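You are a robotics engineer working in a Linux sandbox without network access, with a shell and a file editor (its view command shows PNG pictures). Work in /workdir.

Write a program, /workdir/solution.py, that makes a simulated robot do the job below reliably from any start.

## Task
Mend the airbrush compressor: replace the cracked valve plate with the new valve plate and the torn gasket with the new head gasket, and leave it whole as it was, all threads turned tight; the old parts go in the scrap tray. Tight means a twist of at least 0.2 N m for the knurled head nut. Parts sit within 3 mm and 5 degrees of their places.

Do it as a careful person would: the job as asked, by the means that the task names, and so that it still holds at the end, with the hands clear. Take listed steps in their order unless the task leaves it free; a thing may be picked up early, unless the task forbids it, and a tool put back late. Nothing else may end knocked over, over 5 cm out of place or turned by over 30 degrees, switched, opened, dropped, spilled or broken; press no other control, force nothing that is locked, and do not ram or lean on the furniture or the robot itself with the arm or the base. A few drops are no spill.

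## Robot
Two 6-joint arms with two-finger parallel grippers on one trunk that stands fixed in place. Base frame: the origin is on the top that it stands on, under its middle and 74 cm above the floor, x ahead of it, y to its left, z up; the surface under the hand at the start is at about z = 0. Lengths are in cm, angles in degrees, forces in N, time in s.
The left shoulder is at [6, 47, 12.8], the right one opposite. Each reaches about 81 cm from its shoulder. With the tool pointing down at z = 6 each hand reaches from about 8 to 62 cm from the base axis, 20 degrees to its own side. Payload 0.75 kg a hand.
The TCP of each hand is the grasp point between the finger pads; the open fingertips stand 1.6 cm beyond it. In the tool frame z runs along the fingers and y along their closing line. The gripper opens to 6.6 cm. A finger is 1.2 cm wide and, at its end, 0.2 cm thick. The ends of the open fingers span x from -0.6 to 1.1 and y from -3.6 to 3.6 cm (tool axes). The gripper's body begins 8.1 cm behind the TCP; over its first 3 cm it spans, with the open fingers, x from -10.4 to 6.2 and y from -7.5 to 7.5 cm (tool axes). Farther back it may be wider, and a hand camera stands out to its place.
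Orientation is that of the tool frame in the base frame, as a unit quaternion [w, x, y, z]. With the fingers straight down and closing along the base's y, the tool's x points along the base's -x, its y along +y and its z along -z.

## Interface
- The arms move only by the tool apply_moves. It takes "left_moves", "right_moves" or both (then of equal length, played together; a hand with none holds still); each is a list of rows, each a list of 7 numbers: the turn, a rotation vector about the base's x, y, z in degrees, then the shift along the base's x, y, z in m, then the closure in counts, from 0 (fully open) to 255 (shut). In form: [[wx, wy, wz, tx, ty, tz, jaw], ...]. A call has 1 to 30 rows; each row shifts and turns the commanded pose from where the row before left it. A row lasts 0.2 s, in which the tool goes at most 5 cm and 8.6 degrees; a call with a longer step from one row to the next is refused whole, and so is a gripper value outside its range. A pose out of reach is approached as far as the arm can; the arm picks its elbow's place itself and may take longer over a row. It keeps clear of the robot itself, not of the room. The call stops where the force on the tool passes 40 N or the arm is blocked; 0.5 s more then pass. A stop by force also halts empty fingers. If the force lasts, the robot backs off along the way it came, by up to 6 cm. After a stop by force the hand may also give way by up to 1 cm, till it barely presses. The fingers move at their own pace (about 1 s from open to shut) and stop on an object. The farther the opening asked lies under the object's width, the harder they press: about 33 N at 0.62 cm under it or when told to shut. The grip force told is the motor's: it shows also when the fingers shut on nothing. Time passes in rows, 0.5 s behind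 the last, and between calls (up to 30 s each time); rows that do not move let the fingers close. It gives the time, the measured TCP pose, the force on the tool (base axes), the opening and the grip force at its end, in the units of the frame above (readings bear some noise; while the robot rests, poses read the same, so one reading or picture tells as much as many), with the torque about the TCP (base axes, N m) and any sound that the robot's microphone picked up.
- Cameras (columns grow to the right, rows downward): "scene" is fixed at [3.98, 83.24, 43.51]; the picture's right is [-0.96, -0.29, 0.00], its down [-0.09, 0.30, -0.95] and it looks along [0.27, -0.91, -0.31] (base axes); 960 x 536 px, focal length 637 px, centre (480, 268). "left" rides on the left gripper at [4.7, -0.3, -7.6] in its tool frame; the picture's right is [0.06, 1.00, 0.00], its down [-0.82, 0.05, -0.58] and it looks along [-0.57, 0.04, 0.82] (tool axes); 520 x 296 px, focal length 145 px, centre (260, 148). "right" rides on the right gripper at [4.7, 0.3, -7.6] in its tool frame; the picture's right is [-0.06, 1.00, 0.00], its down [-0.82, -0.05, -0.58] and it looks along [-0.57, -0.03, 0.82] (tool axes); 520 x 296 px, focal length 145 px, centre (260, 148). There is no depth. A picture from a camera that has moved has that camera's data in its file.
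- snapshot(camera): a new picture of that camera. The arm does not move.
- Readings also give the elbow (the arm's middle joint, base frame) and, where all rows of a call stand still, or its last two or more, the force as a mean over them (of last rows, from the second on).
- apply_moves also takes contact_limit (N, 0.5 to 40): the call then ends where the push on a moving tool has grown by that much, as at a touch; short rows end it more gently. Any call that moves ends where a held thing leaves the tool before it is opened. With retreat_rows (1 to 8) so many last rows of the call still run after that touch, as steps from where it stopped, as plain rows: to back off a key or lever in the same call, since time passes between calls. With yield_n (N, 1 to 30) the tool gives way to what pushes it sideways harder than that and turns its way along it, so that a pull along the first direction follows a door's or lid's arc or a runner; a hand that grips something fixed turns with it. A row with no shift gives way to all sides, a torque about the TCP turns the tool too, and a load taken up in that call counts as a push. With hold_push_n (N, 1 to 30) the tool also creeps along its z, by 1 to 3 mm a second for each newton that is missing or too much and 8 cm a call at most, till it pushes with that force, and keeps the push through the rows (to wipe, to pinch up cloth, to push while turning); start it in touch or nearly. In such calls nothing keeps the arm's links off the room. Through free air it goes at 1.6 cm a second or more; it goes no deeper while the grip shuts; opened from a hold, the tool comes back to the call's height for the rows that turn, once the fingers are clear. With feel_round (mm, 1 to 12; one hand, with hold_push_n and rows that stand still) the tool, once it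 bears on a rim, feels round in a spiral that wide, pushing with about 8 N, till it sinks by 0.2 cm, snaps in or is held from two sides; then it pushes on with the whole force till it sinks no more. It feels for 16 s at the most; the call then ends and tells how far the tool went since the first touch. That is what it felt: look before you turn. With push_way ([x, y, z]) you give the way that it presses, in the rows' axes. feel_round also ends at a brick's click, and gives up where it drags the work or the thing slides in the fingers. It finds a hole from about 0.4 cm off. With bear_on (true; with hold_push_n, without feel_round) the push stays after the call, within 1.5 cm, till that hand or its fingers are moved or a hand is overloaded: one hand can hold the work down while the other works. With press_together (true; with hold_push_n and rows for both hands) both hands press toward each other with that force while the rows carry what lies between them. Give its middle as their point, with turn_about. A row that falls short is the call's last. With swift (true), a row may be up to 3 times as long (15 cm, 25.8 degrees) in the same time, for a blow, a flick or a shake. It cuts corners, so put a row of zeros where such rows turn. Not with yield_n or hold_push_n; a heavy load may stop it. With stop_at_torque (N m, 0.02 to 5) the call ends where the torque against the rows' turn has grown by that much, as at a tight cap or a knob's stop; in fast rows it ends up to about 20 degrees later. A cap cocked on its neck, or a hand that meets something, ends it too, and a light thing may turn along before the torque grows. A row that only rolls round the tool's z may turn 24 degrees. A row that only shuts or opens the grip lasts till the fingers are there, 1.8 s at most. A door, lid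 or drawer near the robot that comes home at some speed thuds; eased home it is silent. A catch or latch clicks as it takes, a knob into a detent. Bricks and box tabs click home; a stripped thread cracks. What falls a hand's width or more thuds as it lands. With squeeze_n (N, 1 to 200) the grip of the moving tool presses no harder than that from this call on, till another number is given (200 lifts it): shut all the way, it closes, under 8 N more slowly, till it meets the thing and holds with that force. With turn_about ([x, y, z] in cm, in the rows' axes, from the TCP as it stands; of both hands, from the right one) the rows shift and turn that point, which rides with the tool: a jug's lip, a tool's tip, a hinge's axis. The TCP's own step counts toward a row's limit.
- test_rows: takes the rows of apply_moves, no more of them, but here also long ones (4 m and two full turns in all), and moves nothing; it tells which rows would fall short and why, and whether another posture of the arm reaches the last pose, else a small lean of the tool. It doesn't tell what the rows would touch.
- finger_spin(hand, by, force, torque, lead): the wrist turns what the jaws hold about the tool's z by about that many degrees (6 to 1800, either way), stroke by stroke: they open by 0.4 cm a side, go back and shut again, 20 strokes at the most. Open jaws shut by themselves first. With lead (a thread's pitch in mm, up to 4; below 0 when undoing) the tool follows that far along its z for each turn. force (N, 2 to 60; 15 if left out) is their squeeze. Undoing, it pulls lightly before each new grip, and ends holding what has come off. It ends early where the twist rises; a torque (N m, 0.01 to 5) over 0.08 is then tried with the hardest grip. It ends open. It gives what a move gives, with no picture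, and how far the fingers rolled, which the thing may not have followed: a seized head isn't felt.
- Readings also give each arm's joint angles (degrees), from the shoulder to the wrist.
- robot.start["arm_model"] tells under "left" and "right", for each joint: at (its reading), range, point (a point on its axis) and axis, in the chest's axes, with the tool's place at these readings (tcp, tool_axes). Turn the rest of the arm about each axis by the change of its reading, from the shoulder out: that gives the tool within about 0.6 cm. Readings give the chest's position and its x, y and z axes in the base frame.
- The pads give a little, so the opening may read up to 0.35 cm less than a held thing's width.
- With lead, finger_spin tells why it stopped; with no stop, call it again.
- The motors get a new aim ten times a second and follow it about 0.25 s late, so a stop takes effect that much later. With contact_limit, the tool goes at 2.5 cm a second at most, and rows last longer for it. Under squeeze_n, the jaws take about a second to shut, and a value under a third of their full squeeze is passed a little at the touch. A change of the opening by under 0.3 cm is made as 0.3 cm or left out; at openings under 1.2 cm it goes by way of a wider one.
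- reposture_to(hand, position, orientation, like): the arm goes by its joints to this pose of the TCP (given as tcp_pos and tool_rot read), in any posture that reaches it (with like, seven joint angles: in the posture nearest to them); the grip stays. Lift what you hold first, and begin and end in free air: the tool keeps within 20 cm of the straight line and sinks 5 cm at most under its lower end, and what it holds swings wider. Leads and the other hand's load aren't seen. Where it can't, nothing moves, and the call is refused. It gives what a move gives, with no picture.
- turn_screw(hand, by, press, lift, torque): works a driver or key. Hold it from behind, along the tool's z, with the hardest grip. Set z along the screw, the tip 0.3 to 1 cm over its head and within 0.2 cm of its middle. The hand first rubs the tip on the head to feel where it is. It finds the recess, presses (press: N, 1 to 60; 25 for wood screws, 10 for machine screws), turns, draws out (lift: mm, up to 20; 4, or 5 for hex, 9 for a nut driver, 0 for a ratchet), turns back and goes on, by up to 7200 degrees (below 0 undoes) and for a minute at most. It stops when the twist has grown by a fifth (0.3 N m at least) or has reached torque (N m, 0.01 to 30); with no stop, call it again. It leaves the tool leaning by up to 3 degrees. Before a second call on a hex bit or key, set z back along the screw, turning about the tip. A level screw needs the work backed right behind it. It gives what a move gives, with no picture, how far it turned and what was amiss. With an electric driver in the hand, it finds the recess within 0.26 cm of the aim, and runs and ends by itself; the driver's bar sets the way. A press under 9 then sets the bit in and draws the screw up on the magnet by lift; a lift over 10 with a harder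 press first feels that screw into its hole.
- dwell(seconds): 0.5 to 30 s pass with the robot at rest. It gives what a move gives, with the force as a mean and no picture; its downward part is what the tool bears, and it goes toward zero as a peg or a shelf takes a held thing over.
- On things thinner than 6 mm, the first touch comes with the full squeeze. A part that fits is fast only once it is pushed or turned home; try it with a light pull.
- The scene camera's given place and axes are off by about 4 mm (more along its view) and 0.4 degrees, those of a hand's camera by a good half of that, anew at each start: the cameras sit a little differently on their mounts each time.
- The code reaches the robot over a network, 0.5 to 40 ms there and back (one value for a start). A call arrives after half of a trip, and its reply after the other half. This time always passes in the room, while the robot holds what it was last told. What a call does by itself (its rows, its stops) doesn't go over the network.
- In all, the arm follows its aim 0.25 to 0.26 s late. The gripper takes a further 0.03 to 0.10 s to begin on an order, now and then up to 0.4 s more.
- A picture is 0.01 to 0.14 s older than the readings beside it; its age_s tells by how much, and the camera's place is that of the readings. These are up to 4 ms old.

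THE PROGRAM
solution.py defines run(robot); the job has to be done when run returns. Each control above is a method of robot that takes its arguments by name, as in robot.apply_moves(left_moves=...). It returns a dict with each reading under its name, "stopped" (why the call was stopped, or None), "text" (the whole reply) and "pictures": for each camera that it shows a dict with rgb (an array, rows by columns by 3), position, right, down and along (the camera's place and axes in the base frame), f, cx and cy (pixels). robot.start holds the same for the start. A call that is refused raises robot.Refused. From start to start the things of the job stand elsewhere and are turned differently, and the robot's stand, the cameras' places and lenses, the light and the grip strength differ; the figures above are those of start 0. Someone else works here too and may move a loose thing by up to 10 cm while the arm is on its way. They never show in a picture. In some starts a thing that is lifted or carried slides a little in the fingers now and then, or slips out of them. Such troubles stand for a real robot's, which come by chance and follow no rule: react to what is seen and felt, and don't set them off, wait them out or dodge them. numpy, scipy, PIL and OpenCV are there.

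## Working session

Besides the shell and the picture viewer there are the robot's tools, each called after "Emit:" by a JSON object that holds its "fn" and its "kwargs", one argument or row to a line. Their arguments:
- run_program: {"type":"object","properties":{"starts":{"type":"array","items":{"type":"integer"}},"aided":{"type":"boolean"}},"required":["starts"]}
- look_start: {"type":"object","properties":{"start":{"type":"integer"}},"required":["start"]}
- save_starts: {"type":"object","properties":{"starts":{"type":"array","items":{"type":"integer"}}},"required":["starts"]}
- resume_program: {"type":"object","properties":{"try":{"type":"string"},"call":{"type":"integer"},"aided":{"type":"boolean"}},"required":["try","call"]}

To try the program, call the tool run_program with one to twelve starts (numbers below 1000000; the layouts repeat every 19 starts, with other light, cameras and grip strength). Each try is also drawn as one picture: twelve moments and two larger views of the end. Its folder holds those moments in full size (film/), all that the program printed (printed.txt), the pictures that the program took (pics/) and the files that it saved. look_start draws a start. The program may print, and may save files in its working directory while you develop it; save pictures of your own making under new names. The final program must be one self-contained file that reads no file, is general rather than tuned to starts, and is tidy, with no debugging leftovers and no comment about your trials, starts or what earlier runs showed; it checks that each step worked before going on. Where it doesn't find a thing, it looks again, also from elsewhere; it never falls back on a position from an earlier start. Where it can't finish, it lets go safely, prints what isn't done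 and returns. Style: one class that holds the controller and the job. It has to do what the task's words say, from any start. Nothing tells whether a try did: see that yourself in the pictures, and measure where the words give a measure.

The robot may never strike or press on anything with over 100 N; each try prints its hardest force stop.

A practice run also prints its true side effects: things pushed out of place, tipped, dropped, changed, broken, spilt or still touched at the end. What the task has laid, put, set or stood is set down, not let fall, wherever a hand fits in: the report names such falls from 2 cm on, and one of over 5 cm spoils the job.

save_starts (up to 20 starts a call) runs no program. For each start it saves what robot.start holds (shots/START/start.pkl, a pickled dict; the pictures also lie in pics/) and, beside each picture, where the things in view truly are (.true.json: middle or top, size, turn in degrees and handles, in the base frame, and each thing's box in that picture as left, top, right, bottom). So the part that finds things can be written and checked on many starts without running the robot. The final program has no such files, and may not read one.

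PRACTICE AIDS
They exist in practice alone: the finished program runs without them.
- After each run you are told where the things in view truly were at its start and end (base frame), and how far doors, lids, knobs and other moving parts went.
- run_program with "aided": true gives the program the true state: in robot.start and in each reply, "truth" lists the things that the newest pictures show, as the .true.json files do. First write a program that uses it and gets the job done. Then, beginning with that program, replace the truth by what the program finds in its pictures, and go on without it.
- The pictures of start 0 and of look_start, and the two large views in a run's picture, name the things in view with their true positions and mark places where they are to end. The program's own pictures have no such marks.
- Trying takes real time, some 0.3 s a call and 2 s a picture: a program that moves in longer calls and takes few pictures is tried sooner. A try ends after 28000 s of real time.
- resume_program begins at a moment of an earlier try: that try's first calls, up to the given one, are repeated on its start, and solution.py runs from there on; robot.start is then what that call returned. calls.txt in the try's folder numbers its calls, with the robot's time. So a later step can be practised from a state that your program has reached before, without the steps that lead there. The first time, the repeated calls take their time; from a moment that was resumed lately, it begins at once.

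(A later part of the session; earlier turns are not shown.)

Emit:
{"fn": "run_program", "kwargs": {
  "starts": [2,3,5,6,8,10,11,13],
  "aided": true
}}

```text
start 2: the program ran to its end; ended at 1552 s after 1110 calls; force stops 0; side effects: none; picture: runs/021_start2/film.png
truly, at the start (base frame, cm): airbrush compressor middle [24.9, 0.1, 9.5], turned -126.0 degrees; valve plate middle [28.2, 25.5, 2.0], turned -84.0 degrees; head gasket middle [37.7, 26.4, 1.9], turned -84.0 degrees; cylinder head middle [26.2, -0.7, 14.2], turned -126.0 degrees; head cover middle [26.2, -0.7, 15.9], turned -126.0 degrees; spacer sleeve middle [24.4, -3.2, 16.9], turned -126.0 degrees; knurled head nut middle [28.0, 1.8, 18.1], turned -126.0 degrees; knurled head nut middle [24.4, -3.2, 18.1], turned -126.0 degrees; cracked valve plate middle [26.2, -0.7, 12.2], turned -126.0 degrees; torn gasket middle [26.2, -0.7, 12.8], turned -126.0 degrees; scrap tray inside top [30.9, -28.5, 0.4], turned -78.0 degrees; scrap tray middle [30.9, -28.5, 1.3], turned -78.0 degrees; spares board middle [33.0, 26.0, 0.8], turned -84.0 degrees; compressor leaflet middle [61.1, -2.1, 13.3], turned -92.0 degrees
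truly, at the end (base frame, cm): airbrush compressor middle [24.9, 0.2, 9.5], turned -125.0 degrees; valve plate middle [26.2, -0.7, 12.2], turned -126.0 degrees; head gasket middle [26.2, -0.7, 12.8], turned -126.0 degrees; cylinder head middle [26.1, -0.8, 14.2], turned -125.0 degrees; head cover middle [26.1, -0.8, 15.9], turned -126.0 degrees; spacer sleeve middle [24.3, -3.3, 16.9], turned -23.0 degrees; knurled head nut middle [27.9, 1.8, 18.1], turned 174.0 degrees; knurled head nut middle [24.3, -3.2, 18.1], turned -158.0 degrees; cracked valve plate middle [33.6, -27.9, 0.8], turned -77.0 degrees; torn gasket middle [27.1, -29.4, 0.7], turned -78.0 degrees; scrap tray inside top [30.3, -28.6, 0.4], turned -78.0 degrees; polishing cloth middle [33.8, -52.4, 1.7], its own corners [[34.6, -53.3, 0.1], [39.1, -43.9, 0.1], [36.4, -45.2, 3.4], [26.4, -65.6, 0.1]], 26% lying open; scrap tray middle [30.3, -28.6, 1.3], turned -78.0 degrees; spares board middle [32.6, 26.1, 0.8], turned -84.0 degrees
Once more: the head gasket is not seen in its place.
Once more: the second sleeve is not seen in its place.
END 1110 1551.6 last step 16

start 3: the program ran to its end; ended at 1638 s after 1192 calls; force stops 0; side effects: none; picture: runs/021_start3/film.png
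truly, at the start (base frame, cm): airbrush compressor middle [26.2, 1.9, 9.5], turned -78.0 degrees; valve plate middle [22.2, 25.9, 2.0], turned -86.0 degrees; head gasket middle [31.8, 26.5, 1.9], turned -86.0 degrees; cylinder head middle [27.7, 2.2, 14.2], turned -78.0 degrees; head cover middle [27.7, 2.2, 15.9], turned -78.0 degrees; spacer sleeve middle [27.1, 5.3, 16.9], turned -78.0 degrees; spacer sleeve middle [28.4, -0.8, 16.9], turned -78.0 degrees; knurled head nut middle [27.1, 5.3, 18.1], turned -78.0 degrees; knurled head nut middle [28.4, -0.8, 18.1], turned -78.0 degrees; cracked valve plate middle [27.7, 2.2, 12.2], turned -78.0 degrees; torn gasket middle [27.7, 2.2, 12.8], turned -78.0 degrees; scrap tray inside top [25.5, -28.1, 0.4], turned -82.0 degrees; spares board middle [27.0, 26.2, 0.8], turned -86.0 degrees; scrap tray middle [25.5, -28.1, 1.3], turned -82.0 degrees; compressor leaflet middle [56.7, -2.3, 13.3], turned -94.0 degrees
truly, at the end (base frame, cm): airbrush compressor middle [27.0, 1.6, 9.5], turned -72.0 degrees; valve plate middle [28.3, 2.1, 12.2], turned -73.0 degrees; head gasket middle [28.3, 2.1, 12.8], turned -73.0 degrees; cylinder head middle [28.4, 2.1, 14.2], turned -73.0 degrees; head cover middle [28.3, 2.1, 15.9], turned -72.0 degrees; spacer sleeve middle [27.4, 5.1, 16.9], turned -81.0 degrees; spacer sleeve middle [29.3, -1.0, 16.9], turned -68.0 degrees; knurled head nut middle [27.4, 5.0, 18.1], turned 179.0 degrees; knurled head nut middle [29.3, -0.9, 18.1], turned 3.0 degrees; cracked valve plate middle [21.8, -29.0, 0.8], turned 97.0 degrees; torn gasket middle [28.3, -27.9, 0.7], turned 98.0 degrees; scrap tray inside top [25.1, -28.2, 0.4], turned -82.0 degrees; polishing cloth middle [28.8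, -52.4, 1.7], its own corners [[29.6, -53.3, 0.1], [34.1, -43.9, 0.1], [31.4, -45.2, 3.4], [21.4, -65.6, 0.1]], 26% lying open; scrap tray middle [25.1, -28.2, 1.3], turned -82.0 degrees; spares board middle [26.8, 26.3, 0.8], turned -86.0 degrees
Once more: the first sleeve is not seen in its place.
Once more: the fingers did not shut on the second nut.
END 1192 1638.1 last step 16

start 5: the program ran to its end; ended at 1556 s after 1132 calls; force stops 0; side effects: none; picture: runs/021_start5/film.png
truly, at the start (base frame, cm): airbrush compressor middle [30.3, 2.8, 9.5], turned -125.0 degrees; valve plate middle [29.4, 27.1, 2.0], turned -85.0 degrees; head gasket middle [38.9, 27.9, 1.9], turned -85.0 degrees; cylinder head middle [31.5, 1.9, 14.2], turned -125.0 degrees; head cover middle [31.5, 1.9, 15.9], turned -125.0 degrees; spacer sleeve middle [29.7, -0.6, 16.9], turned -125.0 degrees; knurled head nut middle [33.3, 4.4, 18.1], turned -125.0 degrees; knurled head nut middle [29.7, -0.6, 18.1], turned -125.0 degrees; cracked valve plate middle [31.5, 1.9, 12.2], turned -125.0 degrees; torn gasket middle [31.5, 1.9, 12.8], turned -125.0 degrees; scrap tray inside top [34.9, -29.4, 0.4], turned -101.0 degrees; polishing cloth middle [33.8, -52.4, 1.7], its own corners [[34.6, -53.3, 0.1], [39.1, -43.9, 0.1], [36.4, -45.2, 3.4], [26.4, -65.6, 0.1]], 26% lying open; scrap tray middle [34.9, -29.4, 1.3], turned -101.0 degrees; spares board middle [34.1, 27.5, 0.8], turned -85.0 degrees
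truly, at the end (base frame, cm): airbrush compressor middle [30.3, 2.7, 9.5], turned -125.0 degrees; valve plate middle [31.5, 2.0, 12.2], turned -125.0 degrees; head gasket middle [31.5, 1.8, 12.8], turned -126.0 degrees; cylinder head middle [31.6, 1.8, 14.2], turned -125.0 degrees; head cover middle [31.5, 2.0, 15.9], turned -125.0 degrees; spacer sleeve middle [29.7, -0.6, 16.9], turned -88.0 degrees; knurled head nut middle [33.3, 4.4, 18.1], turned 169.0 degrees; knurled head nut middle [29.7, -0.6, 18.1], turned -78.0 degrees; cracked valve plate middle [38.1, -29.8, 0.8], turned -101.0 degrees; torn gasket middle [30.9, -28.6, 0.7], turned -102.0 degrees; scrap tray inside top [34.8, -29.3, 0.4], turned -101.0 degrees; polishing cloth middle [33.8, -52.4, 1.7], its own corners [[34.6, -53.3, 0.1], [39.1, -43.9, 0.1], [36.4, -45.2, 3.4], [26.4, -65.6, 0.1]], 26% lying open; scrap tray middle [34.8, -29.3, 1.3], turned -101.0 degrees; spares board middle [34.0, 27.6, 0.8], turned -85.0 degrees
END 1132 1555.6 last step 16

start 6: the program ran to its end; ended at 1572 s after 1140 calls; force stops 0; side effects: none; picture: runs/021_start6/film.png
truly, at the start (base frame, cm): airbrush compressor middle [28.6, -2.9, 9.5], turned -78.0 degrees; valve plate middle [24.0, 23.1, 2.0], turned -91.0 degrees; head gasket middle [33.6, 22.9, 1.9], turned -91.0 degrees; cylinder head middle [30.1, -2.6, 14.2], turned -78.0 degrees; head cover middle [30.1, -2.6, 15.9], turned -78.0 degrees; spacer sleeve middle [29.5, 0.4, 16.9], turned -78.0 degrees; spacer sleeve middle [30.7, -5.7, 16.9], turned -78.0 degrees; knurled head nut middle [29.5, 0.4, 18.1], turned -78.0 degrees; knurled head nut middle [30.7, -5.7, 18.1], turned -78.0 degrees; cracked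 valve plate middle [30.1, -2.6, 12.2], turned -78.0 degrees; torn gasket middle [30.1, -2.6, 12.8], turned -78.0 degrees; scrap tray inside top [28.4, -33.1, 0.4], turned -81.0 degrees; scrap tray middle [28.4, -33.1, 1.3], turned -81.0 degrees; compressor leaflet middle [57.6, -4.5, 13.3], turned -91.0 degrees; spares board middle [28.8, 23.0, 0.8], turned -91.0 degrees
truly, at the end (base frame, cm): airbrush compressor middle [28.6, -3.0, 9.5], turned -78.0 degrees; valve plate middle [30.1, -2.6, 12.2], turned -79.0 degrees; head gasket middle [30.1, -2.6, 12.8], turned -78.0 degrees; cylinder head middle [30.1, -2.8, 14.2], turned -78.0 degrees; head cover middle [30.0, -2.8, 15.9], turned -78.0 degrees; spacer sleeve middle [29.4, 0.4, 16.9], turned -86.0 degrees; spacer sleeve middle [30.7, -5.8, 16.9], turned -84.0 degrees; knurled head nut middle [29.4, 0.4, 18.1], turned -26.0 degrees; knurled head nut middle [30.7, -5.7, 18.1], turned -118.0 degrees; cracked valve plate middle [25.0, -33.6, 0.8], turned 99.0 degrees; torn gasket middle [31.4, -32.8, 0.7], turned 99.0 degrees; scrap tray inside top [28.4, -33.1, 0.4], turned -81.0 degrees; scrap tray middle [28.4, -33.1, 1.3], turned -81.0 degrees; polishing cloth middle [28.8, -57.4, 1.7], its own corners [[29.7, -58.3, 0.1], [34.2, -48.8, 0.1], [31.4, -50.2, 3.4], [21.4, -70.6, 0.1]], 26% lying open; spares board middle [28.5, 23.2, 0.8], turned -91.0 degrees
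END 1140 1572.1 last step 16

start 8: the program ran to its end; ended at 1666 s after 1254 calls; force stops 0; side effects: none; picture: runs/021_start8/film.png
truly, at the start (base frame, cm): airbrush compressor middle [22.9, 0.8, 9.5], turned -111.0 degrees; valve plate middle [27.8, 28.4, 2.0], turned -101.0 degrees; head gasket middle [37.2, 26.6, 1.9], turned -101.0 degrees; cylinder head middle [24.3, 0.3, 14.2], turned -111.0 degrees; head cover middle [24.3, 0.3, 15.9], turned -111.0 degrees; spacer sleeve middle [25.4, 3.2, 16.9], turned -111.0 degrees; spacer sleeve middle [23.2, -2.6, 16.9], turned -111.0 degrees; knurled head nut middle [25.4, 3.2, 18.1], turned -111.0 degrees; knurled head nut middle [23.2, -2.6, 18.1], turned -111.0 degrees; cracked valve plate middle [24.3, 0.3, 12.2], turned -111.0 degrees; torn gasket middle [24.3, 0.3, 12.8], turned -111.0 degrees; scrap tray inside top [34.8, -29.7, 0.4], turned -83.0 degrees; spares board middle [32.5, 27.5, 0.8], turned -101.0 degrees; scrap tray middle [34.8, -29.7, 1.3], turned -83.0 degrees; compressor leaflet middle [62.7, -2.8, 13.3], turned -91.0 degrees
truly, at the end (base frame, cm): airbrush compressor middle [22.9, 0.9, 9.5], turned -111.0 degrees; valve plate middle [24.4, 0.4, 12.2], turned -110.0 degrees; head gasket middle [24.4, 0.4, 12.8], turned -111.0 degrees; cylinder head middle [24.3, 0.4, 14.2], turned -111.0 degrees; head cover middle [24.3, 0.4, 15.9], turned -111.0 degrees; spacer sleeve middle [25.4, 3.3, 16.9], turned -105.0 degrees; spacer sleeve middle [23.2, -2.6, 16.9], turned -104.0 degrees; knurled head nut middle [25.4, 3.3, 18.1], turned 9.0 degrees; knurled head nut middle [23.2, -2.5, 18.1], turned -135.0 degrees; cracked valve plate middle [32.7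, -30.9, 1.3], turned -172.0 degrees; torn gasket middle [32.8, -30.8, 0.7], turned -173.0 degrees; scrap tray inside top [34.7, -29.2, 0.4], turned -84.0 degrees; polishing cloth middle [33.8, -52.4, 1.7], its own corners [[34.6, -53.3, 0.1], [39.1, -43.9, 0.1], [36.4, -45.2, 3.4], [26.4, -65.6, 0.1]], 26% lying open; scrap tray middle [34.7, -29.2, 1.3], turned -84.0 degrees; spares board middle [32.2, 27.7, 0.8], turned -101.0 degrees
Once more: the first sleeve has slipped out of the fingers.
Once more: the fingers did not shut on the cylinder head.
END 1254 1666.0 last step 16

start 10: the program ran to its end; ended at 1880 s after 1375 calls; force stops 0; side effects: none; picture: runs/021_start10/film.png
truly, at the start (base frame, cm): airbrush compressor middle [28.7, 9.3, 9.5], turned -81.0 degrees; valve plate middle [29.2, 37.3, 2.0], turned -93.0 degrees; head gasket middle [38.8, 36.8, 1.9], turned -93.0 degrees; cylinder head middle [30.2, 9.5, 14.2], turned -81.0 degrees; head cover middle [30.2, 9.5, 15.9], turned -81.0 degrees; spacer sleeve middle [29.7, 12.6, 16.9], turned -81.0 degrees; spacer sleeve middle [30.7, 6.5, 16.9], turned -81.0 degrees; knurled head nut middle [29.7, 12.6, 18.1], turned -81.0 degrees; knurled head nut middle [30.7, 6.5, 18.1], turned -81.0 degrees; cracked valve plate middle [30.2, 9.5, 12.2], turned -81.0 degrees; torn gasket middle [30.2, 9.5, 12.8], turned -81.0 degrees; scrap tray inside top [30.6, -19.0, 0.4], turned -78.0 degrees; polishing cloth middle [33.8, -42.4, 1.7], its own corners [[34.6, -43.3, 0.1], [39.1, -33.9, 0.1], [36.4, -35.2, 3.4], [26.4, -55.6, 0.1]], 26% lying open; spares board middle [34.0, 37.0, 0.8], turned -93.0 degrees; folded t-shirt middle [14.1, -70.3, 3.1], turned -89.0 degrees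; folded t-shirt middle [14.9, -69.8, 1.0], turned -91.0 degrees
truly, at the end (base frame, cm): airbrush compressor middle [34.4, 5.7, 9.5], turned 52.0 degrees; valve plate middle [33.1, 6.6, 12.2], turned 52.0 degrees; head gasket middle [33.2, 6.5, 12.8], turned 51.0 degrees; cylinder head middle [33.2, 6.5, 14.2], turned 51.0 degrees; head cover middle [33.2, 6.7, 15.9], turned 52.0 degrees; spacer sleeve middle [31.3, 4.3, 16.9], turned 55.0 degrees; spacer sleeve middle [35.1, 9.1, 16.9], turned 51.0 degrees; knurled head nut middle [31.3, 4.2, 18.1], turned 92.0 degrees; knurled head nut middle [35.1, 9.1, 18.1], turned -80.0 degrees; cracked valve plate middle [31.6, -20.4, 1.3], turned 13.0 degrees; torn gasket middle [28.8, -20.3, 0.7], turned 13.0 degrees; scrap tray inside top [30.3, -19.0, 0.4], turned -77.0 degrees; polishing cloth middle [33.8, -42.4, 1.7], its own corners [[34.6, -43.3, 0.1], [39.1, -33.9, 0.1], [36.4, -35.2, 3.4], [26.4, -55.6, 0.1]], 26% lying open; spares board middle [33.7, 37.1, 0.8], turned -93.0 degrees; scrap tray middle [30.3, -19.0, 1.3], turned -77.0 degrees; folded t-shirt middle [14.1, -70.3, 3.1], turned -89.0 degrees
Once more: the torn gasket has moved.
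Once more: the fingers did not shut on the first nut.
Once more: the fingers did not shut on the second nut.
Once more: the compressor is not seen.
Giving up: the compressor is nowhere to be seen.
Not done: screw the second nut tight.
END 1375 1880.3 last step 16

start 11: the program ran to its end; ended at 1723 s after 1306 calls; force stops 0; side effects: none; picture: runs/021_start11/film.png
truly, at the start (base frame, cm): airbrush compressor middle [25.4, 0.9, 9.5], turned -52.0 degrees; valve plate middle [29.4, 28.8, 2.0], turned -106.0 degrees; head gasket middle [38.6, 26.1, 1.9], turned -106.0 degrees; cylinder head middle [26.5, 1.8, 14.2], turned -52.0 degrees; head cover middle [26.5, 1.8, 15.9], turned -52.0 degrees; spacer sleeve middle [24.6, 4.2, 16.9], turned -52.0 degrees; spacer sleeve middle [28.5, -0.6, 16.9], turned -52.0 degrees; knurled head nut middle [24.6, 4.2, 18.1], turned -52.0 degrees; knurled head nut middle [28.5, -0.6, 18.1], turned -52.0 degrees; cracked valve plate middle [26.5, 1.8, 12.2], turned -52.0 degrees; torn gasket middle [26.5, 1.8, 12.8], turned -52.0 degrees; scrap tray inside top [31.4, -30.1, 0.4], turned -101.0 degrees; polishing cloth middle [33.8, -52.4, 1.7], its own corners [[34.6, -53.3, 0.1], [39.1, -43.9, 0.1], [36.4, -45.2, 3.4], [26.4, -65.6, 0.1]], 26% lying open; scrap tray middle [31.4, -30.1, 1.3], turned -101.0 degrees; spares board middle [34.0, 27.5, 0.8], turned -106.0 degrees
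truly, at the end (base frame, cm): airbrush compressor middle [28.6, -2.1, 9.5], turned -28.0 degrees; valve plate middle [29.2, -0.7, 12.2], turned -27.0 degrees; head gasket middle [29.2, -0.8, 12.8], turned -28.0 degrees; cylinder head middle [29.3, -0.7, 14.2], turned -28.0 degrees; head cover middle [29.2, -0.7, 15.9], turned -28.0 degrees; spacer sleeve middle [26.5, 0.7, 16.9], turned -21.0 degrees; spacer sleeve middle [32.1, -2.1, 16.9], turned -24.0 degrees; knurled head nut middle [26.5, 0.7, 18.1], turned -125.0 degrees; knurled head nut middle [32.0, -2.2, 18.1], turned -80.0 degrees; cracked valve plate middle [28.4, -29.6, 0.8], turned 78.0 degrees; torn gasket middle [34.8, -30.8, 0.7], turned 79.0 degrees; scrap tray inside top [32.2, -30.2, 0.4], turned -101.0 degrees; polishing cloth middle [33.8, -52.4, 1.7], its own corners [[34.6, -53.3, 0.1], [39.1, -43.9, 0.1], [36.4, -45.2, 3.4], [26.4, -65.6, 0.1]], 26% lying open; scrap tray middle [32.2, -30.2, 1.3], turned -101.0 degrees; spares board middle [33.7, 27.6, 0.8], turned -107.0 degrees
Once more: the first nut has moved.
Once more: the first nut has moved.
Once more: the fingers did not shut on the first nut.
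Once more: the compressor has moved.
Once more: the second nut has slipped out of the fingers.
Once more: the fingers did not shut on the second nut.
Once more: the compressor has moved.
END 1306 1723.3 last step 16

start 13: the program ran to its end; ended at 1808 s after 1383 calls; force stops 0; side effects: none; picture: runs/021_start13/film.png
truly, at the start (base frame, cm): airbrush compressor middle [36.9, -4.4, 9.5], turned -96.0 degrees; valve plate middle [27.8, 20.6, 2.0], turned -98.0 degrees; head gasket middle [37.3, 19.2, 1.9], turned -98.0 degrees; cylinder head middle [38.4, -4.6, 14.2], turned -96.0 degrees; head cover middle [38.4, -4.6, 15.9], turned -96.0 degrees; knurled head nut middle [38.7, -1.5, 18.1], turned -96.0 degrees; knurled head nut middle [38.1, -7.7, 18.1], turned -96.0 degrees; cracked valve plate middle [38.4, -4.6, 12.2], turned -96.0 degrees; torn gasket middle [38.4, -4.6, 12.8], turned -96.0 degrees; scrap tray inside top [34.1, -32.4, 0.4], turned -104.0 degrees; scrap tray middle [34.1, -32.4, 1.3], turned -104.0 degrees; compressor leaflet middle [60.6, -6.6, 13.3], turned -94.0 degrees; spares board middle [32.5, 19.9, 0.8], turned -98.0 degrees
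truly, at the end (base frame, cm): airbrush compressor middle [36.4, -3.7, 9.5], turned -99.0 degrees; valve plate middle [37.8, -4.0, 12.2], turned -99.0 degrees; head gasket middle [37.8, -4.0, 12.8], turned -99.0 degrees; cylinder head middle [37.8, -4.0, 14.2], turned -99.0 degrees; head cover middle [38.0, -3.9, 15.9], turned -99.0 degrees; spacer sleeve middle [38.5, -0.9, 16.9], turned -107.0 degrees; spacer sleeve middle [37.4, -7.0, 16.9], turned -110.0 degrees; knurled head nut middle [38.4, -0.9, 18.1], turned -75.0 degrees; knurled head nut middle [37.4, -7.0, 18.1], turned -14.0 degrees; cracked valve plate middle [30.3, -31.3, 0.8], turned 76.0 degrees; torn gasket middle [36.7, -33.2, 0.7], turned 75.0 degrees; scrap tray inside top [33.3, -32.2, 0.4], turned -104.0 degrees; polishing cloth middle [33.8, -57.4, 1.7], its own corners [[34.7, -58.3, 0.1], [39.2, -48.8, 0.1], [36.4, -50.2, 3.4], [26.4, -70.6, 0.1]], 26% lying open; scrap tray middle [33.3, -32.2, 1.3], turned -104.0 degrees; spares board middle [32.3, 20.1, 0.8], turned -98.0 degrees
Once more: the fingers met something beside the head cover.
Once more: the fingers met something beside the head cover.
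Once more: the fingers did not shut on the head cover.
Once more: the fingers met something beside the head cover.
Once more: the fingers met something beside the head cover.
Once more: the fingers met something beside the head cover.
Once more: the fingers met something beside the head cover.
Once more: the fingers met something beside the head cover.
Once more: the right arm did not arrive (out of reach).
Once more: the fingers did not shut on the first nut.
END 1383 1807.9 last step 16
```

```bash
cd /workdir/runs; for s in 10 11 3 13; do echo == $s; awk '/STEP 15/,0' 021_start$s/trace.txt | grep -v -E '^  (lower|travel|lift|sight)' | cut -c1-260 | head -90; done
```

```text
== 10
STEP 15 screw the first nut tight call 1001 time 1180.1
 route first nut fit left fit lean 4 to [29.3  12.54 18.1 ] -56 cpu 0.0
  search 1003 first nut False 0.69 4  
  shut 1016 first nut 2.34 32.5
>> idle [0.05 0.05 0.1  0.03 0.09]
  shut 1078 first nut 2.52 8.7
>> stroke None 109.3 0.08052453488999951 18.892321168806383
>> stroke None 219.3 0.06928846555641863 18.86421301015501
>> stroke None 329.5 0.1191962724286707 18.83487785359104
  shut 1084 first nut 2.38 8.4
>> stroke None 438.9 0.08966738162019469 18.813648543163037
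>> stroke None 548.6999999999999 0.10929590496955356 18.79488662152126
>> stroke None 658.8 0.12809278907535118 18.764477997998384
  shut 1090 first nut 2.48 8.8
>> stroke None 767.8 0.12068216338043944 18.67317649349803
>> stroke None 877.9 0.12744071763728404 18.642969353172003
>> stroke None 988.1 0.06016389378195353 18.62589357379298
  shut 1096 first nut 2.52 8.7
>> stroke None 1097.1 0.08006831528624525 18.60419610829896
>> stroke None 1207.3999999999999 0.05886763041810031 18.58441925918813
>> stroke None 1317.1999999999998 0.0887850703057897 18.55482211852567
  shut 1102 first nut 2.52 9.2
>> stroke None 1426.7999999999997 0.11014302955884221 18.523875453240088
>> stroke None 1536.3999999999996 0.10841117582581188 18.50493482933634
>> stroke None 1646.4999999999995 0.11904961218761786 18.464339279178844
  shut 1108 first nut 2.52 9.0
>> stroke None 1755.7999999999995 0.08014799038062527 18.43405443429953
>> stroke None 1865.8999999999994 0.07874242224169598 18.414176739087445
>> stroke None 1975.8999999999994 0.09799894011658723 18.375120529738357
  shut 1114 first nut 2.52 9.4
>> stroke None 2084.7999999999993 0.1216551244183047 18.361770802385333
>> stroke None 2194.7999999999993 0.1475420030929391 18.33162812483033
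REPLY 1117 stopped in row 28 (left hand): the torque grew by the amount asked; the commanded pose is now the measured one []
>> stroke stopped in row 28 (left hand): the torque grew by the amount asked; the commanded pose is now the measured one 2301.899999999999 -0.10902091970693405 18.346833576210624
  shut 1121 first nut 1.5 32.7
>> Once more: the fingers did not shut on the first nut.
STEP 15 screw the first nut tight call 1122 time 1441.8
>> idle [0.06 0.07 0.12 0.09 0.05]
  shut 1146 first nut 2.48 8.7
REPLY 1147 stopped in row 3 (left hand): the torque grew by the amount asked; the commanded pose is now the measured one []
>> stroke stopped in row 3 (left hand): the torque grew by the amount asked; the commanded pose is now the measured one 2306.6999999999994 -0.0908347981105623 19.00398544209242
  shut 1150 first nut 2.45 33.1
>> tight 0.08 [0.   0.32 0.35 0.4  0.42]
>> Done: screw the first nut tight.
STEP 16 screw the second nut tight call 1162 time 1487.4
 route second nut fit left fit lean 0 to [30.77  6.46 18.1 ] -59 cpu 0.0
  search 1164 second nut False 0.6 4  
  shut 1178 second nut 2.48 32.9
>> idle [0.07 0.1  0.06 0.06 0.09]
  shut 1233 second nut 2.38 8.2
>> stroke None 109.4 0.13106774873532892 19.23958853168775
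>> stroke None 219.2 0.08907509363576811 19.189565590399738
>> stroke None 329.3 0.07645558879739056 19.168456771029007
  shut 1239 second nut 2.52 9.1
>> stroke None 439.0 0.10757885630141117 19.265558738729133
>> stroke None 549.0 0.09910935611056503 19.25510818933137
>> stroke None 659.0 0.10856505971587485 19.242971572515298
  shut 1245 second nut 2.52 9.1
>> stroke None 768.3 0.13314992552127614 19.26712164369595
>> stroke None 878.1999999999999 0.08292385104192411 19.266672071433224
>> stroke None 988.5999999999999 0.0880388522110206 19.208531186201633
  shut 1251 second nut 2.52 9.5
>> stroke None 1097.8 0.10749688784451013 19.235215312564435
>> stroke None 1207.7 0.13383917086845945 19.236532614194555
>> stroke None 1317.8 0.09185829723433857 19.19921357134171
  shut 1257 second nut 2.52 9.6
>> stroke None 1427.3 0.13094797375414796 19.157096603144765
>> stroke None 1537.3 0.12358203677863795 19.12601701333502
>> stroke None 1647.3 0.11146936156560797 19.118570830793058
  shut 1263 second nut 2.55 8.7
>> stroke None 1756.2 0.1298612536127709 19.10521438726943
>> stroke None 1866.6000000000001 0.09810675158292591 19.085278807650884
>> stroke None 1976.7 0.08819971286043557 19.068712260182398
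  shut 1269 second nut 2.48 9.8
>> stroke None 2085.8 0.09461110539403994 18.956777079040062
>> stroke None 2196.0 0.12276927136220801 18.955910464624715
REPLY 1272 stopped in row 28 (left hand): the torque grew by the amount asked; the commanded pose is now the measured one []
>> stroke stopped in row 28 (left hand): the torque grew by the amount asked; the commanded pose is now the measured one 2305.8 0.04467855767355085 18.984116721152883
  shut 1275 second nut 2.1 32.5
REPLY 1287 stopped in row 1 (left hand): the held thing left the tool; the commanded pose is now the measured one []
>> tight 0.08 [ 0.    0.13  0.15  0.23  0.23  0.26  0.28  0.26  0.31  0.08  0.02  0.05 -0.01  0.11  0.05  0.08  0.09  0.07  0.06  0.1   0.08  0.1   0.09  0.07  0.06  0.1   0.06  0.11  0.08  0.07  0.11  0.09  0.1
  0.11  0.09  0.09  0.12  0.12  0.1   0.11  0.11  0.11  0.09  0.09  0.07  0.1   0.06  0.13  0.06  0.12  0.12  0.06  0.09  0.09  0.08  0.08  0.01  0.07  0.04  0.06]
  shut 1338 second nut 3.5 8.8
>> Once more: the fingers did not shut on the second nut.
STEP 16 screw the second nut tight call 1339 time 1804.1
  search 1341 compressor False 0.62 4  
>> Once more: the compressor is not seen.
  search 1343 compressor False 0.62 4  
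  search 1345 compressor False 0.65 1  
  search 1347 compressor False 0.59 1  
== 11
STEP 15 screw the first nut tight call 846 time 989.1
 route first nut fit left fit lean 8 to [24.93  4.31 18.1 ] -66 cpu 0.0
  search 850 first nut True 0.66 6 [18.09 22.45 -0.05  0.    0.   -0.  ] ERR [-1.02 -1.88 -0.1 ] true [18.9, 24.3, 0.7] yaw -40.0 tilt 0
>> Once more: the first nut has moved.
STEP 15 screw the first nut tight call 850 time 997.8
 route first nut fit left fit lean 0 to [24.93  4.31 18.1 ] -66 cpu 0.0
  search 852 first nut True 0.64 7 [20.11 26.07 -0.   -0.   -0.    0.  ] ERR [ 0.01  0.03 -0.05] true [19.9, 26.0, 0.7] yaw -38.0 tilt 0
>> Once more: the first nut has moved.
STEP 15 screw the first nut tight call 852 time 1000.7
 route first nut fit left fit lean 0 to [24.93  4.31 18.1 ] -66 cpu 0.0
  search 854 first nut False 0.6 7  
  shut 870 first nut 2.35 32.7
>> idle [0.08 0.07 0.08 0.07 0.05]
  shut 923 first nut 2.52 8.5
>> stroke None 109.5 0.08947898927601601 19.18066098497318
>> stroke None 219.2 0.08989135456772838 19.20060848025562
>> stroke None 329.2 0.11983120087096352 19.169760888565126
  shut 929 first nut 2.41 8.4
>> stroke None 438.9 0.11969918826038073 19.11069058148177
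>> stroke None 548.7 0.11029428537697629 19.0906267956813
>> stroke None 658.6 0.10979286991834973 19.050305180944203
  shut 935 first nut 2.52 8.5
>> stroke None 768.0 0.1400618745259855 19.051683062488447
>> stroke None 877.9 0.09987134291331537 19.06228991665034
>> stroke None 988.2 0.11007259495438047 19.029286893277007
  shut 941 first nut 2.52 8.6
>> stroke None 1097.4 0.09961524963279741 19.012041916067453
>> stroke None 1207.7 0.09001279318977867 18.992159546836135
>> stroke None 1317.6000000000001 0.08988834059719772 18.959739012518266
  shut 947 first nut 2.49 8.8
>> stroke None 1427.0000000000002 0.08976435563931887 18.941898092708318
>> stroke None 1537.0000000000002 0.11993536833048195 18.912118399725177
>> stroke None 1647.1000000000001 0.13954918204886713 18.879190439106765
  shut 953 first nut 2.52 9.3
>> stroke None 1756.4 0.15983844953121787 18.78202277491139
>> stroke None 1866.4 0.11996778297074184 18.802051817233373
>> stroke None 1976.2 0.10971097855631229 18.759193951873172
  shut 959 first nut 2.52 8.9
>> stroke None 2085.4 0.11104960569321035 18.671936271602362
>> stroke None 2195.3 0.099791072440097 18.641502542268004
>> stroke None 2304.9 0.3389444516690508 18.642594234052726
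  shut 965 first nut 2.44 33.0
REPLY 1010 stopped in row 1 (left hand): the held thing left the tool; the commanded pose is now the measured one []
>> tight 0.08 [ 0.    0.33  0.37  0.38  0.18  0.11  0.26  0.08  0.18  0.07  0.13  0.15  0.17  0.23  0.26  0.28  0.3   0.35  0.36  0.39  0.26  0.42  0.22  0.27  0.31  0.02  0.06  0.22  0.07  0.26  0.15  0.16  0.19
  0.22  0.22  0.26  0.3   0.28  0.36  0.39  0.22  0.33  0.38  0.46  0.16 -0.01  0.19  0.1   0.09  0.11  0.16  0.11  0.16  0.17  0.16  0.18  0.2   0.17  0.17  0.15]
  shut 1028 first nut 0.0 26.2
>> Once more: the fingers did not shut on the first nut.
STEP 15 screw the first nut tight call 1029 time 1314.0
  search 1031 compressor True 0.6 1 [ 27.23  -1.65   0.     0.     0.   -46.79] off [0.21 0.28 0.21]
>> Once more: the compressor has moved.
STEP 15 screw the first nut tight call 1031 time 1315.8
>> idle [0.1  0.06 0.09 0.12 0.05]
  shut 1051 first nut 2.52 8.6
REPLY 1052 stopped in row 10 (left hand): the torque grew by the amount asked; the commanded pose is now the measured one []
>> stroke stopped in row 10 (left hand): the torque grew by the amount asked; the commanded pose is now the measured one 2336.7000000000003 -0.13960630236138613 19.5285794560969
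  shut 1055 first nut 2.32 33.3
>> tight 0.08872699547533941 [0.   0.36 0.36 0.38 0.39 0.39 0.44 0.49]
>> Done: screw the first nut tight.
STEP 16 screw the second nut tight call 1069 time 1355.6
 route second nut fit right fit lean 4 to [29.27 -3.77 18.1 ] 62 cpu 0.0
  search 1071 second nut False 0.71 4  
  shut 1085 second nut 2.3 32.8
REPLY 1091 stopped in row 6 (right hand): the held thing left the tool; the commanded pose is now the measured one []
>> Once more: the second nut has slipped out of the fingers.
  search 1094 second nut True 0.65 4 [ 19.83 -16.48  -0.     0.    -0.    -0.  ] ERR [-0.12 -0.11 -0.05] true [19.6, -16.5, 0.7] yaw 61.0 tilt 0
STEP 16 screw the second nut tight call 1094 time 1381.0
 route second nut fit right fit lean 0 to [29.27 -3.77 18.1 ] 62 cpu 0.0
  search 1096 second nut False 0.64 4  
  search 1104 second nut False 0.66 4  
  shut 1110 second nut 2.44 33.4
>> idle [0.07 0.09 0.08 0.07 0.12]
  shut 1160 second nut 2.55 8.7
>> stroke None 109.4 0.07074277084289114 19.279653978706943
>> stroke None 219.2 0.10088411763823094 19.259318214793623
>> stroke None 329.09999999999997 0.16085980845426046 19.250464766923507
  shut 1166 second nut 2.44 9.2
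>> stroke None 438.19999999999993 0.13 19.330881891551293
>> stroke None 548.1999999999999 0.14088527063833708 19.300556993945786
>> stroke None 658.0 0.13073897625747768 19.29122315731494
  shut 1172 second nut 2.44 8.2
>> stroke None 767.4 0.08005004118389433 19.43124850611928
>> stroke None 877.1999999999999 0.12913254044015376 19.41074157399802
>> stroke None 987.3 0.11980576217559155 19.37122223675305
  shut 1178 second nut 2.52 10.1
>> stroke None 1096.8 0.09969846783493545 19.311613544261906
>> stroke None 1206.7 0.11989913706152637 19.29114727062433
>> stroke None 1316.8 0.10995976209589434 19.28145564506426
  shut 1184 second nut 2.55 8.9
>> stroke None 1426.1 0.10000000000000002 19.271153257174884
>> stroke None 1536.1 0.13933038050291505 19.22095031634555
== 3
STEP 15 screw the first nut tight call 898 time 1034.4
 route first nut fit left fit lean 0 to [27.08  5.83 18.1 ] -63 cpu 0.0
  search 902 first nut False 0.53 7  
  search 909 first nut False 0.68 6  
  shut 916 first nut 2.46 32.8
>> idle [0.04 0.08 0.07 0.1  0.05]
  shut 969 first nut 2.5 9.1
>> stroke None 109.1 0.14137407406295618 19.12343102133042
>> stroke None 219.3 0.10201139529881394 19.103520879177708
>> stroke None 329.20000000000005 0.07565612931540373 19.093296561604717
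  shut 975 first nut 2.48 8.6
>> stroke None 438.20000000000005 0.09729471641009343 19.1107416665419
>> stroke None 548.7 0.1040776902992167 19.091472065474733
>> stroke None 658.7 0.0982995086776289 19.058371860608663
  shut 981 first nut 2.52 8.5
>> stroke None 768.2 0.1026325324418598 19.038877705608808
>> stroke None 878.1 0.14668221343004506 19.031682001158764
>> stroke None 988.0 0.1388439570116277 18.967946815172017
  shut 987 first nut 2.52 9.2
>> stroke None 1097.6 0.10961481146398261 19.001289895817386
>> stroke None 1207.5 0.12911217979840647 18.95136386508863
>> stroke None 1317.6 0.11886413966653037 18.91380711206512
  shut 993 first nut 2.5 9.0
>> stroke None 1427.1999999999998 0.10962495246862936 18.85051415454936
>> stroke None 1536.9999999999998 0.10818324700624879 18.832411112659777
>> stroke None 1646.9999999999998 0.1114412458084138 18.803613242455512
  shut 999 first nut 2.52 8.4
>> stroke None 1756.5999999999997 0.03592821825525085 18.782089255301656
>> stroke None 1866.1999999999996 0.1211788324451865 18.772781735326184
>> stroke None 1976.2999999999995 0.09761680589621659 18.739595047725945
  shut 1005 first nut 2.5 8.4
>> stroke None 2085.5999999999995 0.14710454654924138 18.75875512425094
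>> stroke None 2195.4999999999995 0.0571641604673488 18.73953002288633
>> stroke None 2305.5999999999995 0.2191675163437894 18.71574798473846
  shut 1011 first nut 2.52 9.0
REPLY 1012 stopped in row 8 (left hand): the torque grew by the amount asked; the commanded pose is now the measured one []
>> stroke stopped in row 8 (left hand): the torque grew by the amount asked; the commanded pose is now the measured one 2332.4999999999995 -0.14921343349536012 18.74327836727562
  shut 1015 first nut 2.32 33.2
>> tight 0.08 [0.   0.32 0.3  0.29 0.31 0.37 0.36 0.4  0.38 0.4  0.44]
>> Done: screw the first nut tight.
STEP 16 screw the second nut tight call 1033 time 1318.0
 route second nut fit right fit lean 4 to [28.54 -0.18 18.1 ] 64 cpu 0.0
  search 1035 second nut False 0.66 4  
  search 1043 second nut False 0.68 4  
  shut 1050 second nut 2.44 33.3
>> idle [0.06 0.06 0.06 0.07 0.05]
  shut 1110 second nut 2.56 9.0
>> stroke None 109.2 0.1295147699786922 19.419449563183143
>> stroke None 219.2 0.0796021421729296 19.40931586252416
>> stroke None 329.3 0.11032552544618644 19.37965286633691
  shut 1116 second nut 2.44 9.1
>> stroke None 438.6 0.12000000000000001 19.722279940576186
>> stroke None 548.8000000000001 0.06999999999999998 19.71194365734409
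>> stroke None 658.6000000000001 0.10018518018895733 19.663155477142798
  shut 1122 second nut 2.52 8.9
>> stroke None 768.0000000000001 0.14993528064891398 19.760969689438454
>> stroke None 878.0000000000001 0.09070405907012581 19.703869389802474
>> stroke None 988.1000000000001 0.05940274203340969 19.673175074551953
  shut 1128 second nut 2.52 9.0
>> stroke None 1097.4 0.1099757298536794 19.824749685618553
>> stroke None 1207.2 0.09973338693595989 19.77490697517037
>> stroke None 1317.2 0.13037855868280074 19.74481847764348
  shut 1134 second nut 2.52 9.0
>> stroke None 1426.5 0.07977932981276621 19.734002076128526
>> stroke None 1536.3 0.11976610479289193 19.695093138713062
>> stroke None 1646.5 0.09999999999999999 19.665282029440988
  shut 1140 second nut 2.52 9.2
>> stroke None 1755.9 0.12986987327292618 19.575176042196304
>> stroke None 1866.1000000000001 0.12010392623557414 19.532861957976603
>> stroke None 1976.1000000000001 0.12000000000000002 19.503846290517128
  shut 1146 second nut 2.52 8.0
>> stroke None 2085.4 0.09966335299140686 19.364045053274122
>> stroke None 2195.6 0.13952279978795556 19.344658626119944
REPLY 1149 stopped in row 25 (right hand): the torque grew by the amount asked; the commanded pose is now the measured one []
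>> stroke stopped in row 25 (right hand): the torque grew by the amount asked; the commanded pose is now the measured one 2287.7999999999997 -0.08745687504187738 19.366612760888565
  shut 1153 second nut 1.08 32.6
>> Once more: the fingers did not shut on the second nut.
STEP 16 screw the second nut tight call 1154 time 1589.2
>> idle [0.06 0.09 0.08 0.1  0.08]
  shut 1173 second nut 2.52 9.1
REPLY 1174 stopped in row 5 (right hand): the torque grew by the amount asked; the commanded pose is now the measured one []
>> stroke stopped in row 5 (right hand): the torque grew by the amount asked; the commanded pose is now the measured one 2303.6 -0.08018722888651404 19.531900026440457
  shut 1177 second nut 2.32 32.8
>> tight 0.08 [0.   0.28 0.3  0.31 0.35 0.37 0.4  0.42]
>> Done: screw the second nut tight.
END 1192 1638.1 [ -0.32  -0.09  -0.29  -1.2    1.8    0.42  -0.07   0.    -0.19   0.29   0.05   0.05   0.56   0.99  -0.72  -0.24  -0.55  -0.12   0.13   0.3   -0.68   0.06   0.01   0.    28.43   2.57 -71.58]
== 13
STEP 15 screw the first nut tight call 1099 time 1210.7
 route first nut fit right fit lean 12 to [38.28 -1.37 18.1 ] 55 cpu 0.0
  search 1101 first nut False 0.64 4  
  shut 1115 first nut 2.46 33.0
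>> idle [0.02 0.08 0.08 0.04 0.05]
  shut 1174 first nut 2.49 8.1
>> stroke None 109.4 0.07832563101316367 19.101199017142683
>> stroke None 219.3 0.10357653451821602 18.969926358676485
>> stroke None 329.3 0.09501534193014476 18.76947676345651
  shut 1180 first nut 2.29 9.4
>> stroke None 438.8 0.09894964560986093 18.33901578023954
>> stroke None 548.8 0.1221932147232152 18.316092828632883
>> stroke None 658.5999999999999 0.12000272205242755 18.226408056870355
  shut 1186 first nut 2.31 7.9
>> stroke None 768.1999999999999 0.12841606097057362 18.278296018380694
>> stroke None 878.0999999999999 0.11854766410798043 18.266376751829693
>> stroke None 987.9999999999999 0.16594174821403015 18.178946786717475
  shut 1192 first nut 2.27 9.2
>> stroke None 1097.3999999999999 0.16711078939896265 18.130635030484623
>> stroke None 1207.1999999999998 0.08048549179623571 18.08830547802005
>> stroke None 1317.2999999999997 0.13918971757496687 18.00580343123835
  shut 1198 first nut 2.31 9.3
>> stroke None 1426.8999999999996 0.13077181026880785 18.079273545239282
>> stroke None 1536.4999999999995 0.11544099130608586 18.136560154311955
>> stroke None 1646.6999999999996 0.14762544378875803 17.96776576057688
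  shut 1204 first nut 2.31 8.8
>> stroke None 1756.1999999999996 0.14807551992517753 18.070137839681742
>> stroke None 1866.0999999999997 0.09450350080849387 18.067710438087932
>> stroke None 1976.0999999999997 0.11747315561301719 17.9480663949161
  shut 1210 first nut 2.51 9.4
>> stroke None 2085.7999999999997 0.12310779982963116 18.341178880114242
>> stroke None 2195.6 0.13527924420670234 18.34879936444432
REPLY 1213 stopped in row 26 (right hand): the torque grew by the amount asked; the commanded pose is now the measured one []
>> stroke stopped in row 26 (right hand): the torque grew by the amount asked; the commanded pose is now the measured one 2294.2 -0.0782609000322341 18.4150618920884
  shut 1217 first nut 1.87 32.8
>> Once more: the fingers did not shut on the first nut.
STEP 15 screw the first nut tight call 1218 time 1476.6
>> idle [0.06 0.08 0.08 0.12 0.07]
  shut 1241 first nut 2.42 7.3
REPLY 1242 stopped in row 3 (right hand): the torque grew by the amount asked; the commanded pose is now the measured one []
>> stroke stopped in row 3 (right hand): the torque grew by the amount asked; the commanded pose is now the measured one 2301.7999999999997 -0.16288795817798352 19.278353960525653
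  shut 1245 first nut 2.42 33.1
>> tight 0.08304386341162977 [0.   0.3  0.39 0.4 ]
>> Done: screw the first nut tight.
STEP 16 screw the second nut tight call 1256 time 1523.0
 route second nut fit right fit lean 0 to [37.36 -6.84 18.1 ] 52 cpu 0.0
  search 1258 second nut False 0.59 4  
  search 1266 second nut False 0.68 4  
  shut 1272 second nut 2.4 32.7
>> idle [0.1  0.03 0.09 0.07 0.11]
  shut 1323 second nut 2.53 9.0
>> stroke None 109.1 0.11854883855028012 19.1072956400155
>> stroke None 219.29999999999998 0.0909693621145286 19.115919981736916
>> stroke None 329.2 0.10424499144820422 19.149089988233317
  shut 1329 second nut 2.51 8.7
>> stroke None 438.6 0.09836608679926583 19.178517670378778
>> stroke None 548.6 0.1279441585494396 19.148862676634423
>> stroke None 658.6 0.10212216940509806 19.157259837430182
  shut 1335 second nut 2.53 9.1
>> stroke None 767.7 0.08874425565031943 19.18920679040895
>> stroke None 877.9000000000001 0.11244061798135169 19.170611125171288
>> stroke None 988.0000000000001 0.10164628364998018 19.117462985850715
  shut 1341 second nut 2.53 9.4
>> stroke None 1097.3000000000002 0.16337476827827005 19.251088446852517
>> stroke None 1207.1000000000001 0.0932051987883908 19.222220221129
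>> stroke None 1317.2 0.10751682385610287 19.194366093126458
  shut 1347 second nut 2.53 8.9
>> stroke None 1426.5 0.17977442902095875 19.24366507344622
>> stroke None 1536.8 0.08210304514819337 19.233232633374545
>> stroke None 1646.7 0.09162318191183559 19.205656714883535
  shut 1353 second nut 2.53 9.5
>> stroke None 1756.0 0.1482720308122409 19.140490997571845
>> stroke None 1866.2 0.1117550413295937 19.103146058163198
>> stroke None 1976.1000000000001 0.09855439048749395 19.08511087520102
  shut 1359 second nut 2.53 9.3
>> stroke None 2085.3 0.1093753762041031 18.98082007307442
>> stroke None 2195.3 0.1232054810974206 18.972177858296497
>> stroke None 2305.7000000000003 0.1293958886001367 18.977764971707952
  shut 1365 second nut 2.53 9.0
REPLY 1366 stopped in row 6 (right hand): the torque grew by the amount asked; the commanded pose is now the measured one []
>> stroke stopped in row 6 (right hand): the torque grew by the amount asked; the commanded pose is now the measured one 2325.9 -0.08031544826068251 18.914854716485817
  shut 1369 second nut 2.33 33.0
>> tight 0.09134508965764174 [0.   0.34 0.36 0.35 0.34 0.41 0.43]
>> Done: screw the second nut tight.
END 1383 1807.9 [ -0.16  -0.76   0.36  -0.46   1.17  -0.6   -0.05  -0.16  -0.13   0.05  -0.02   0.     0.91  -0.15   0.24  -0.99  -0.99   1.42   0.     0.25   0.16  -0.04   0.16   0.14  37.78  -3.76 -98.5 ]
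```

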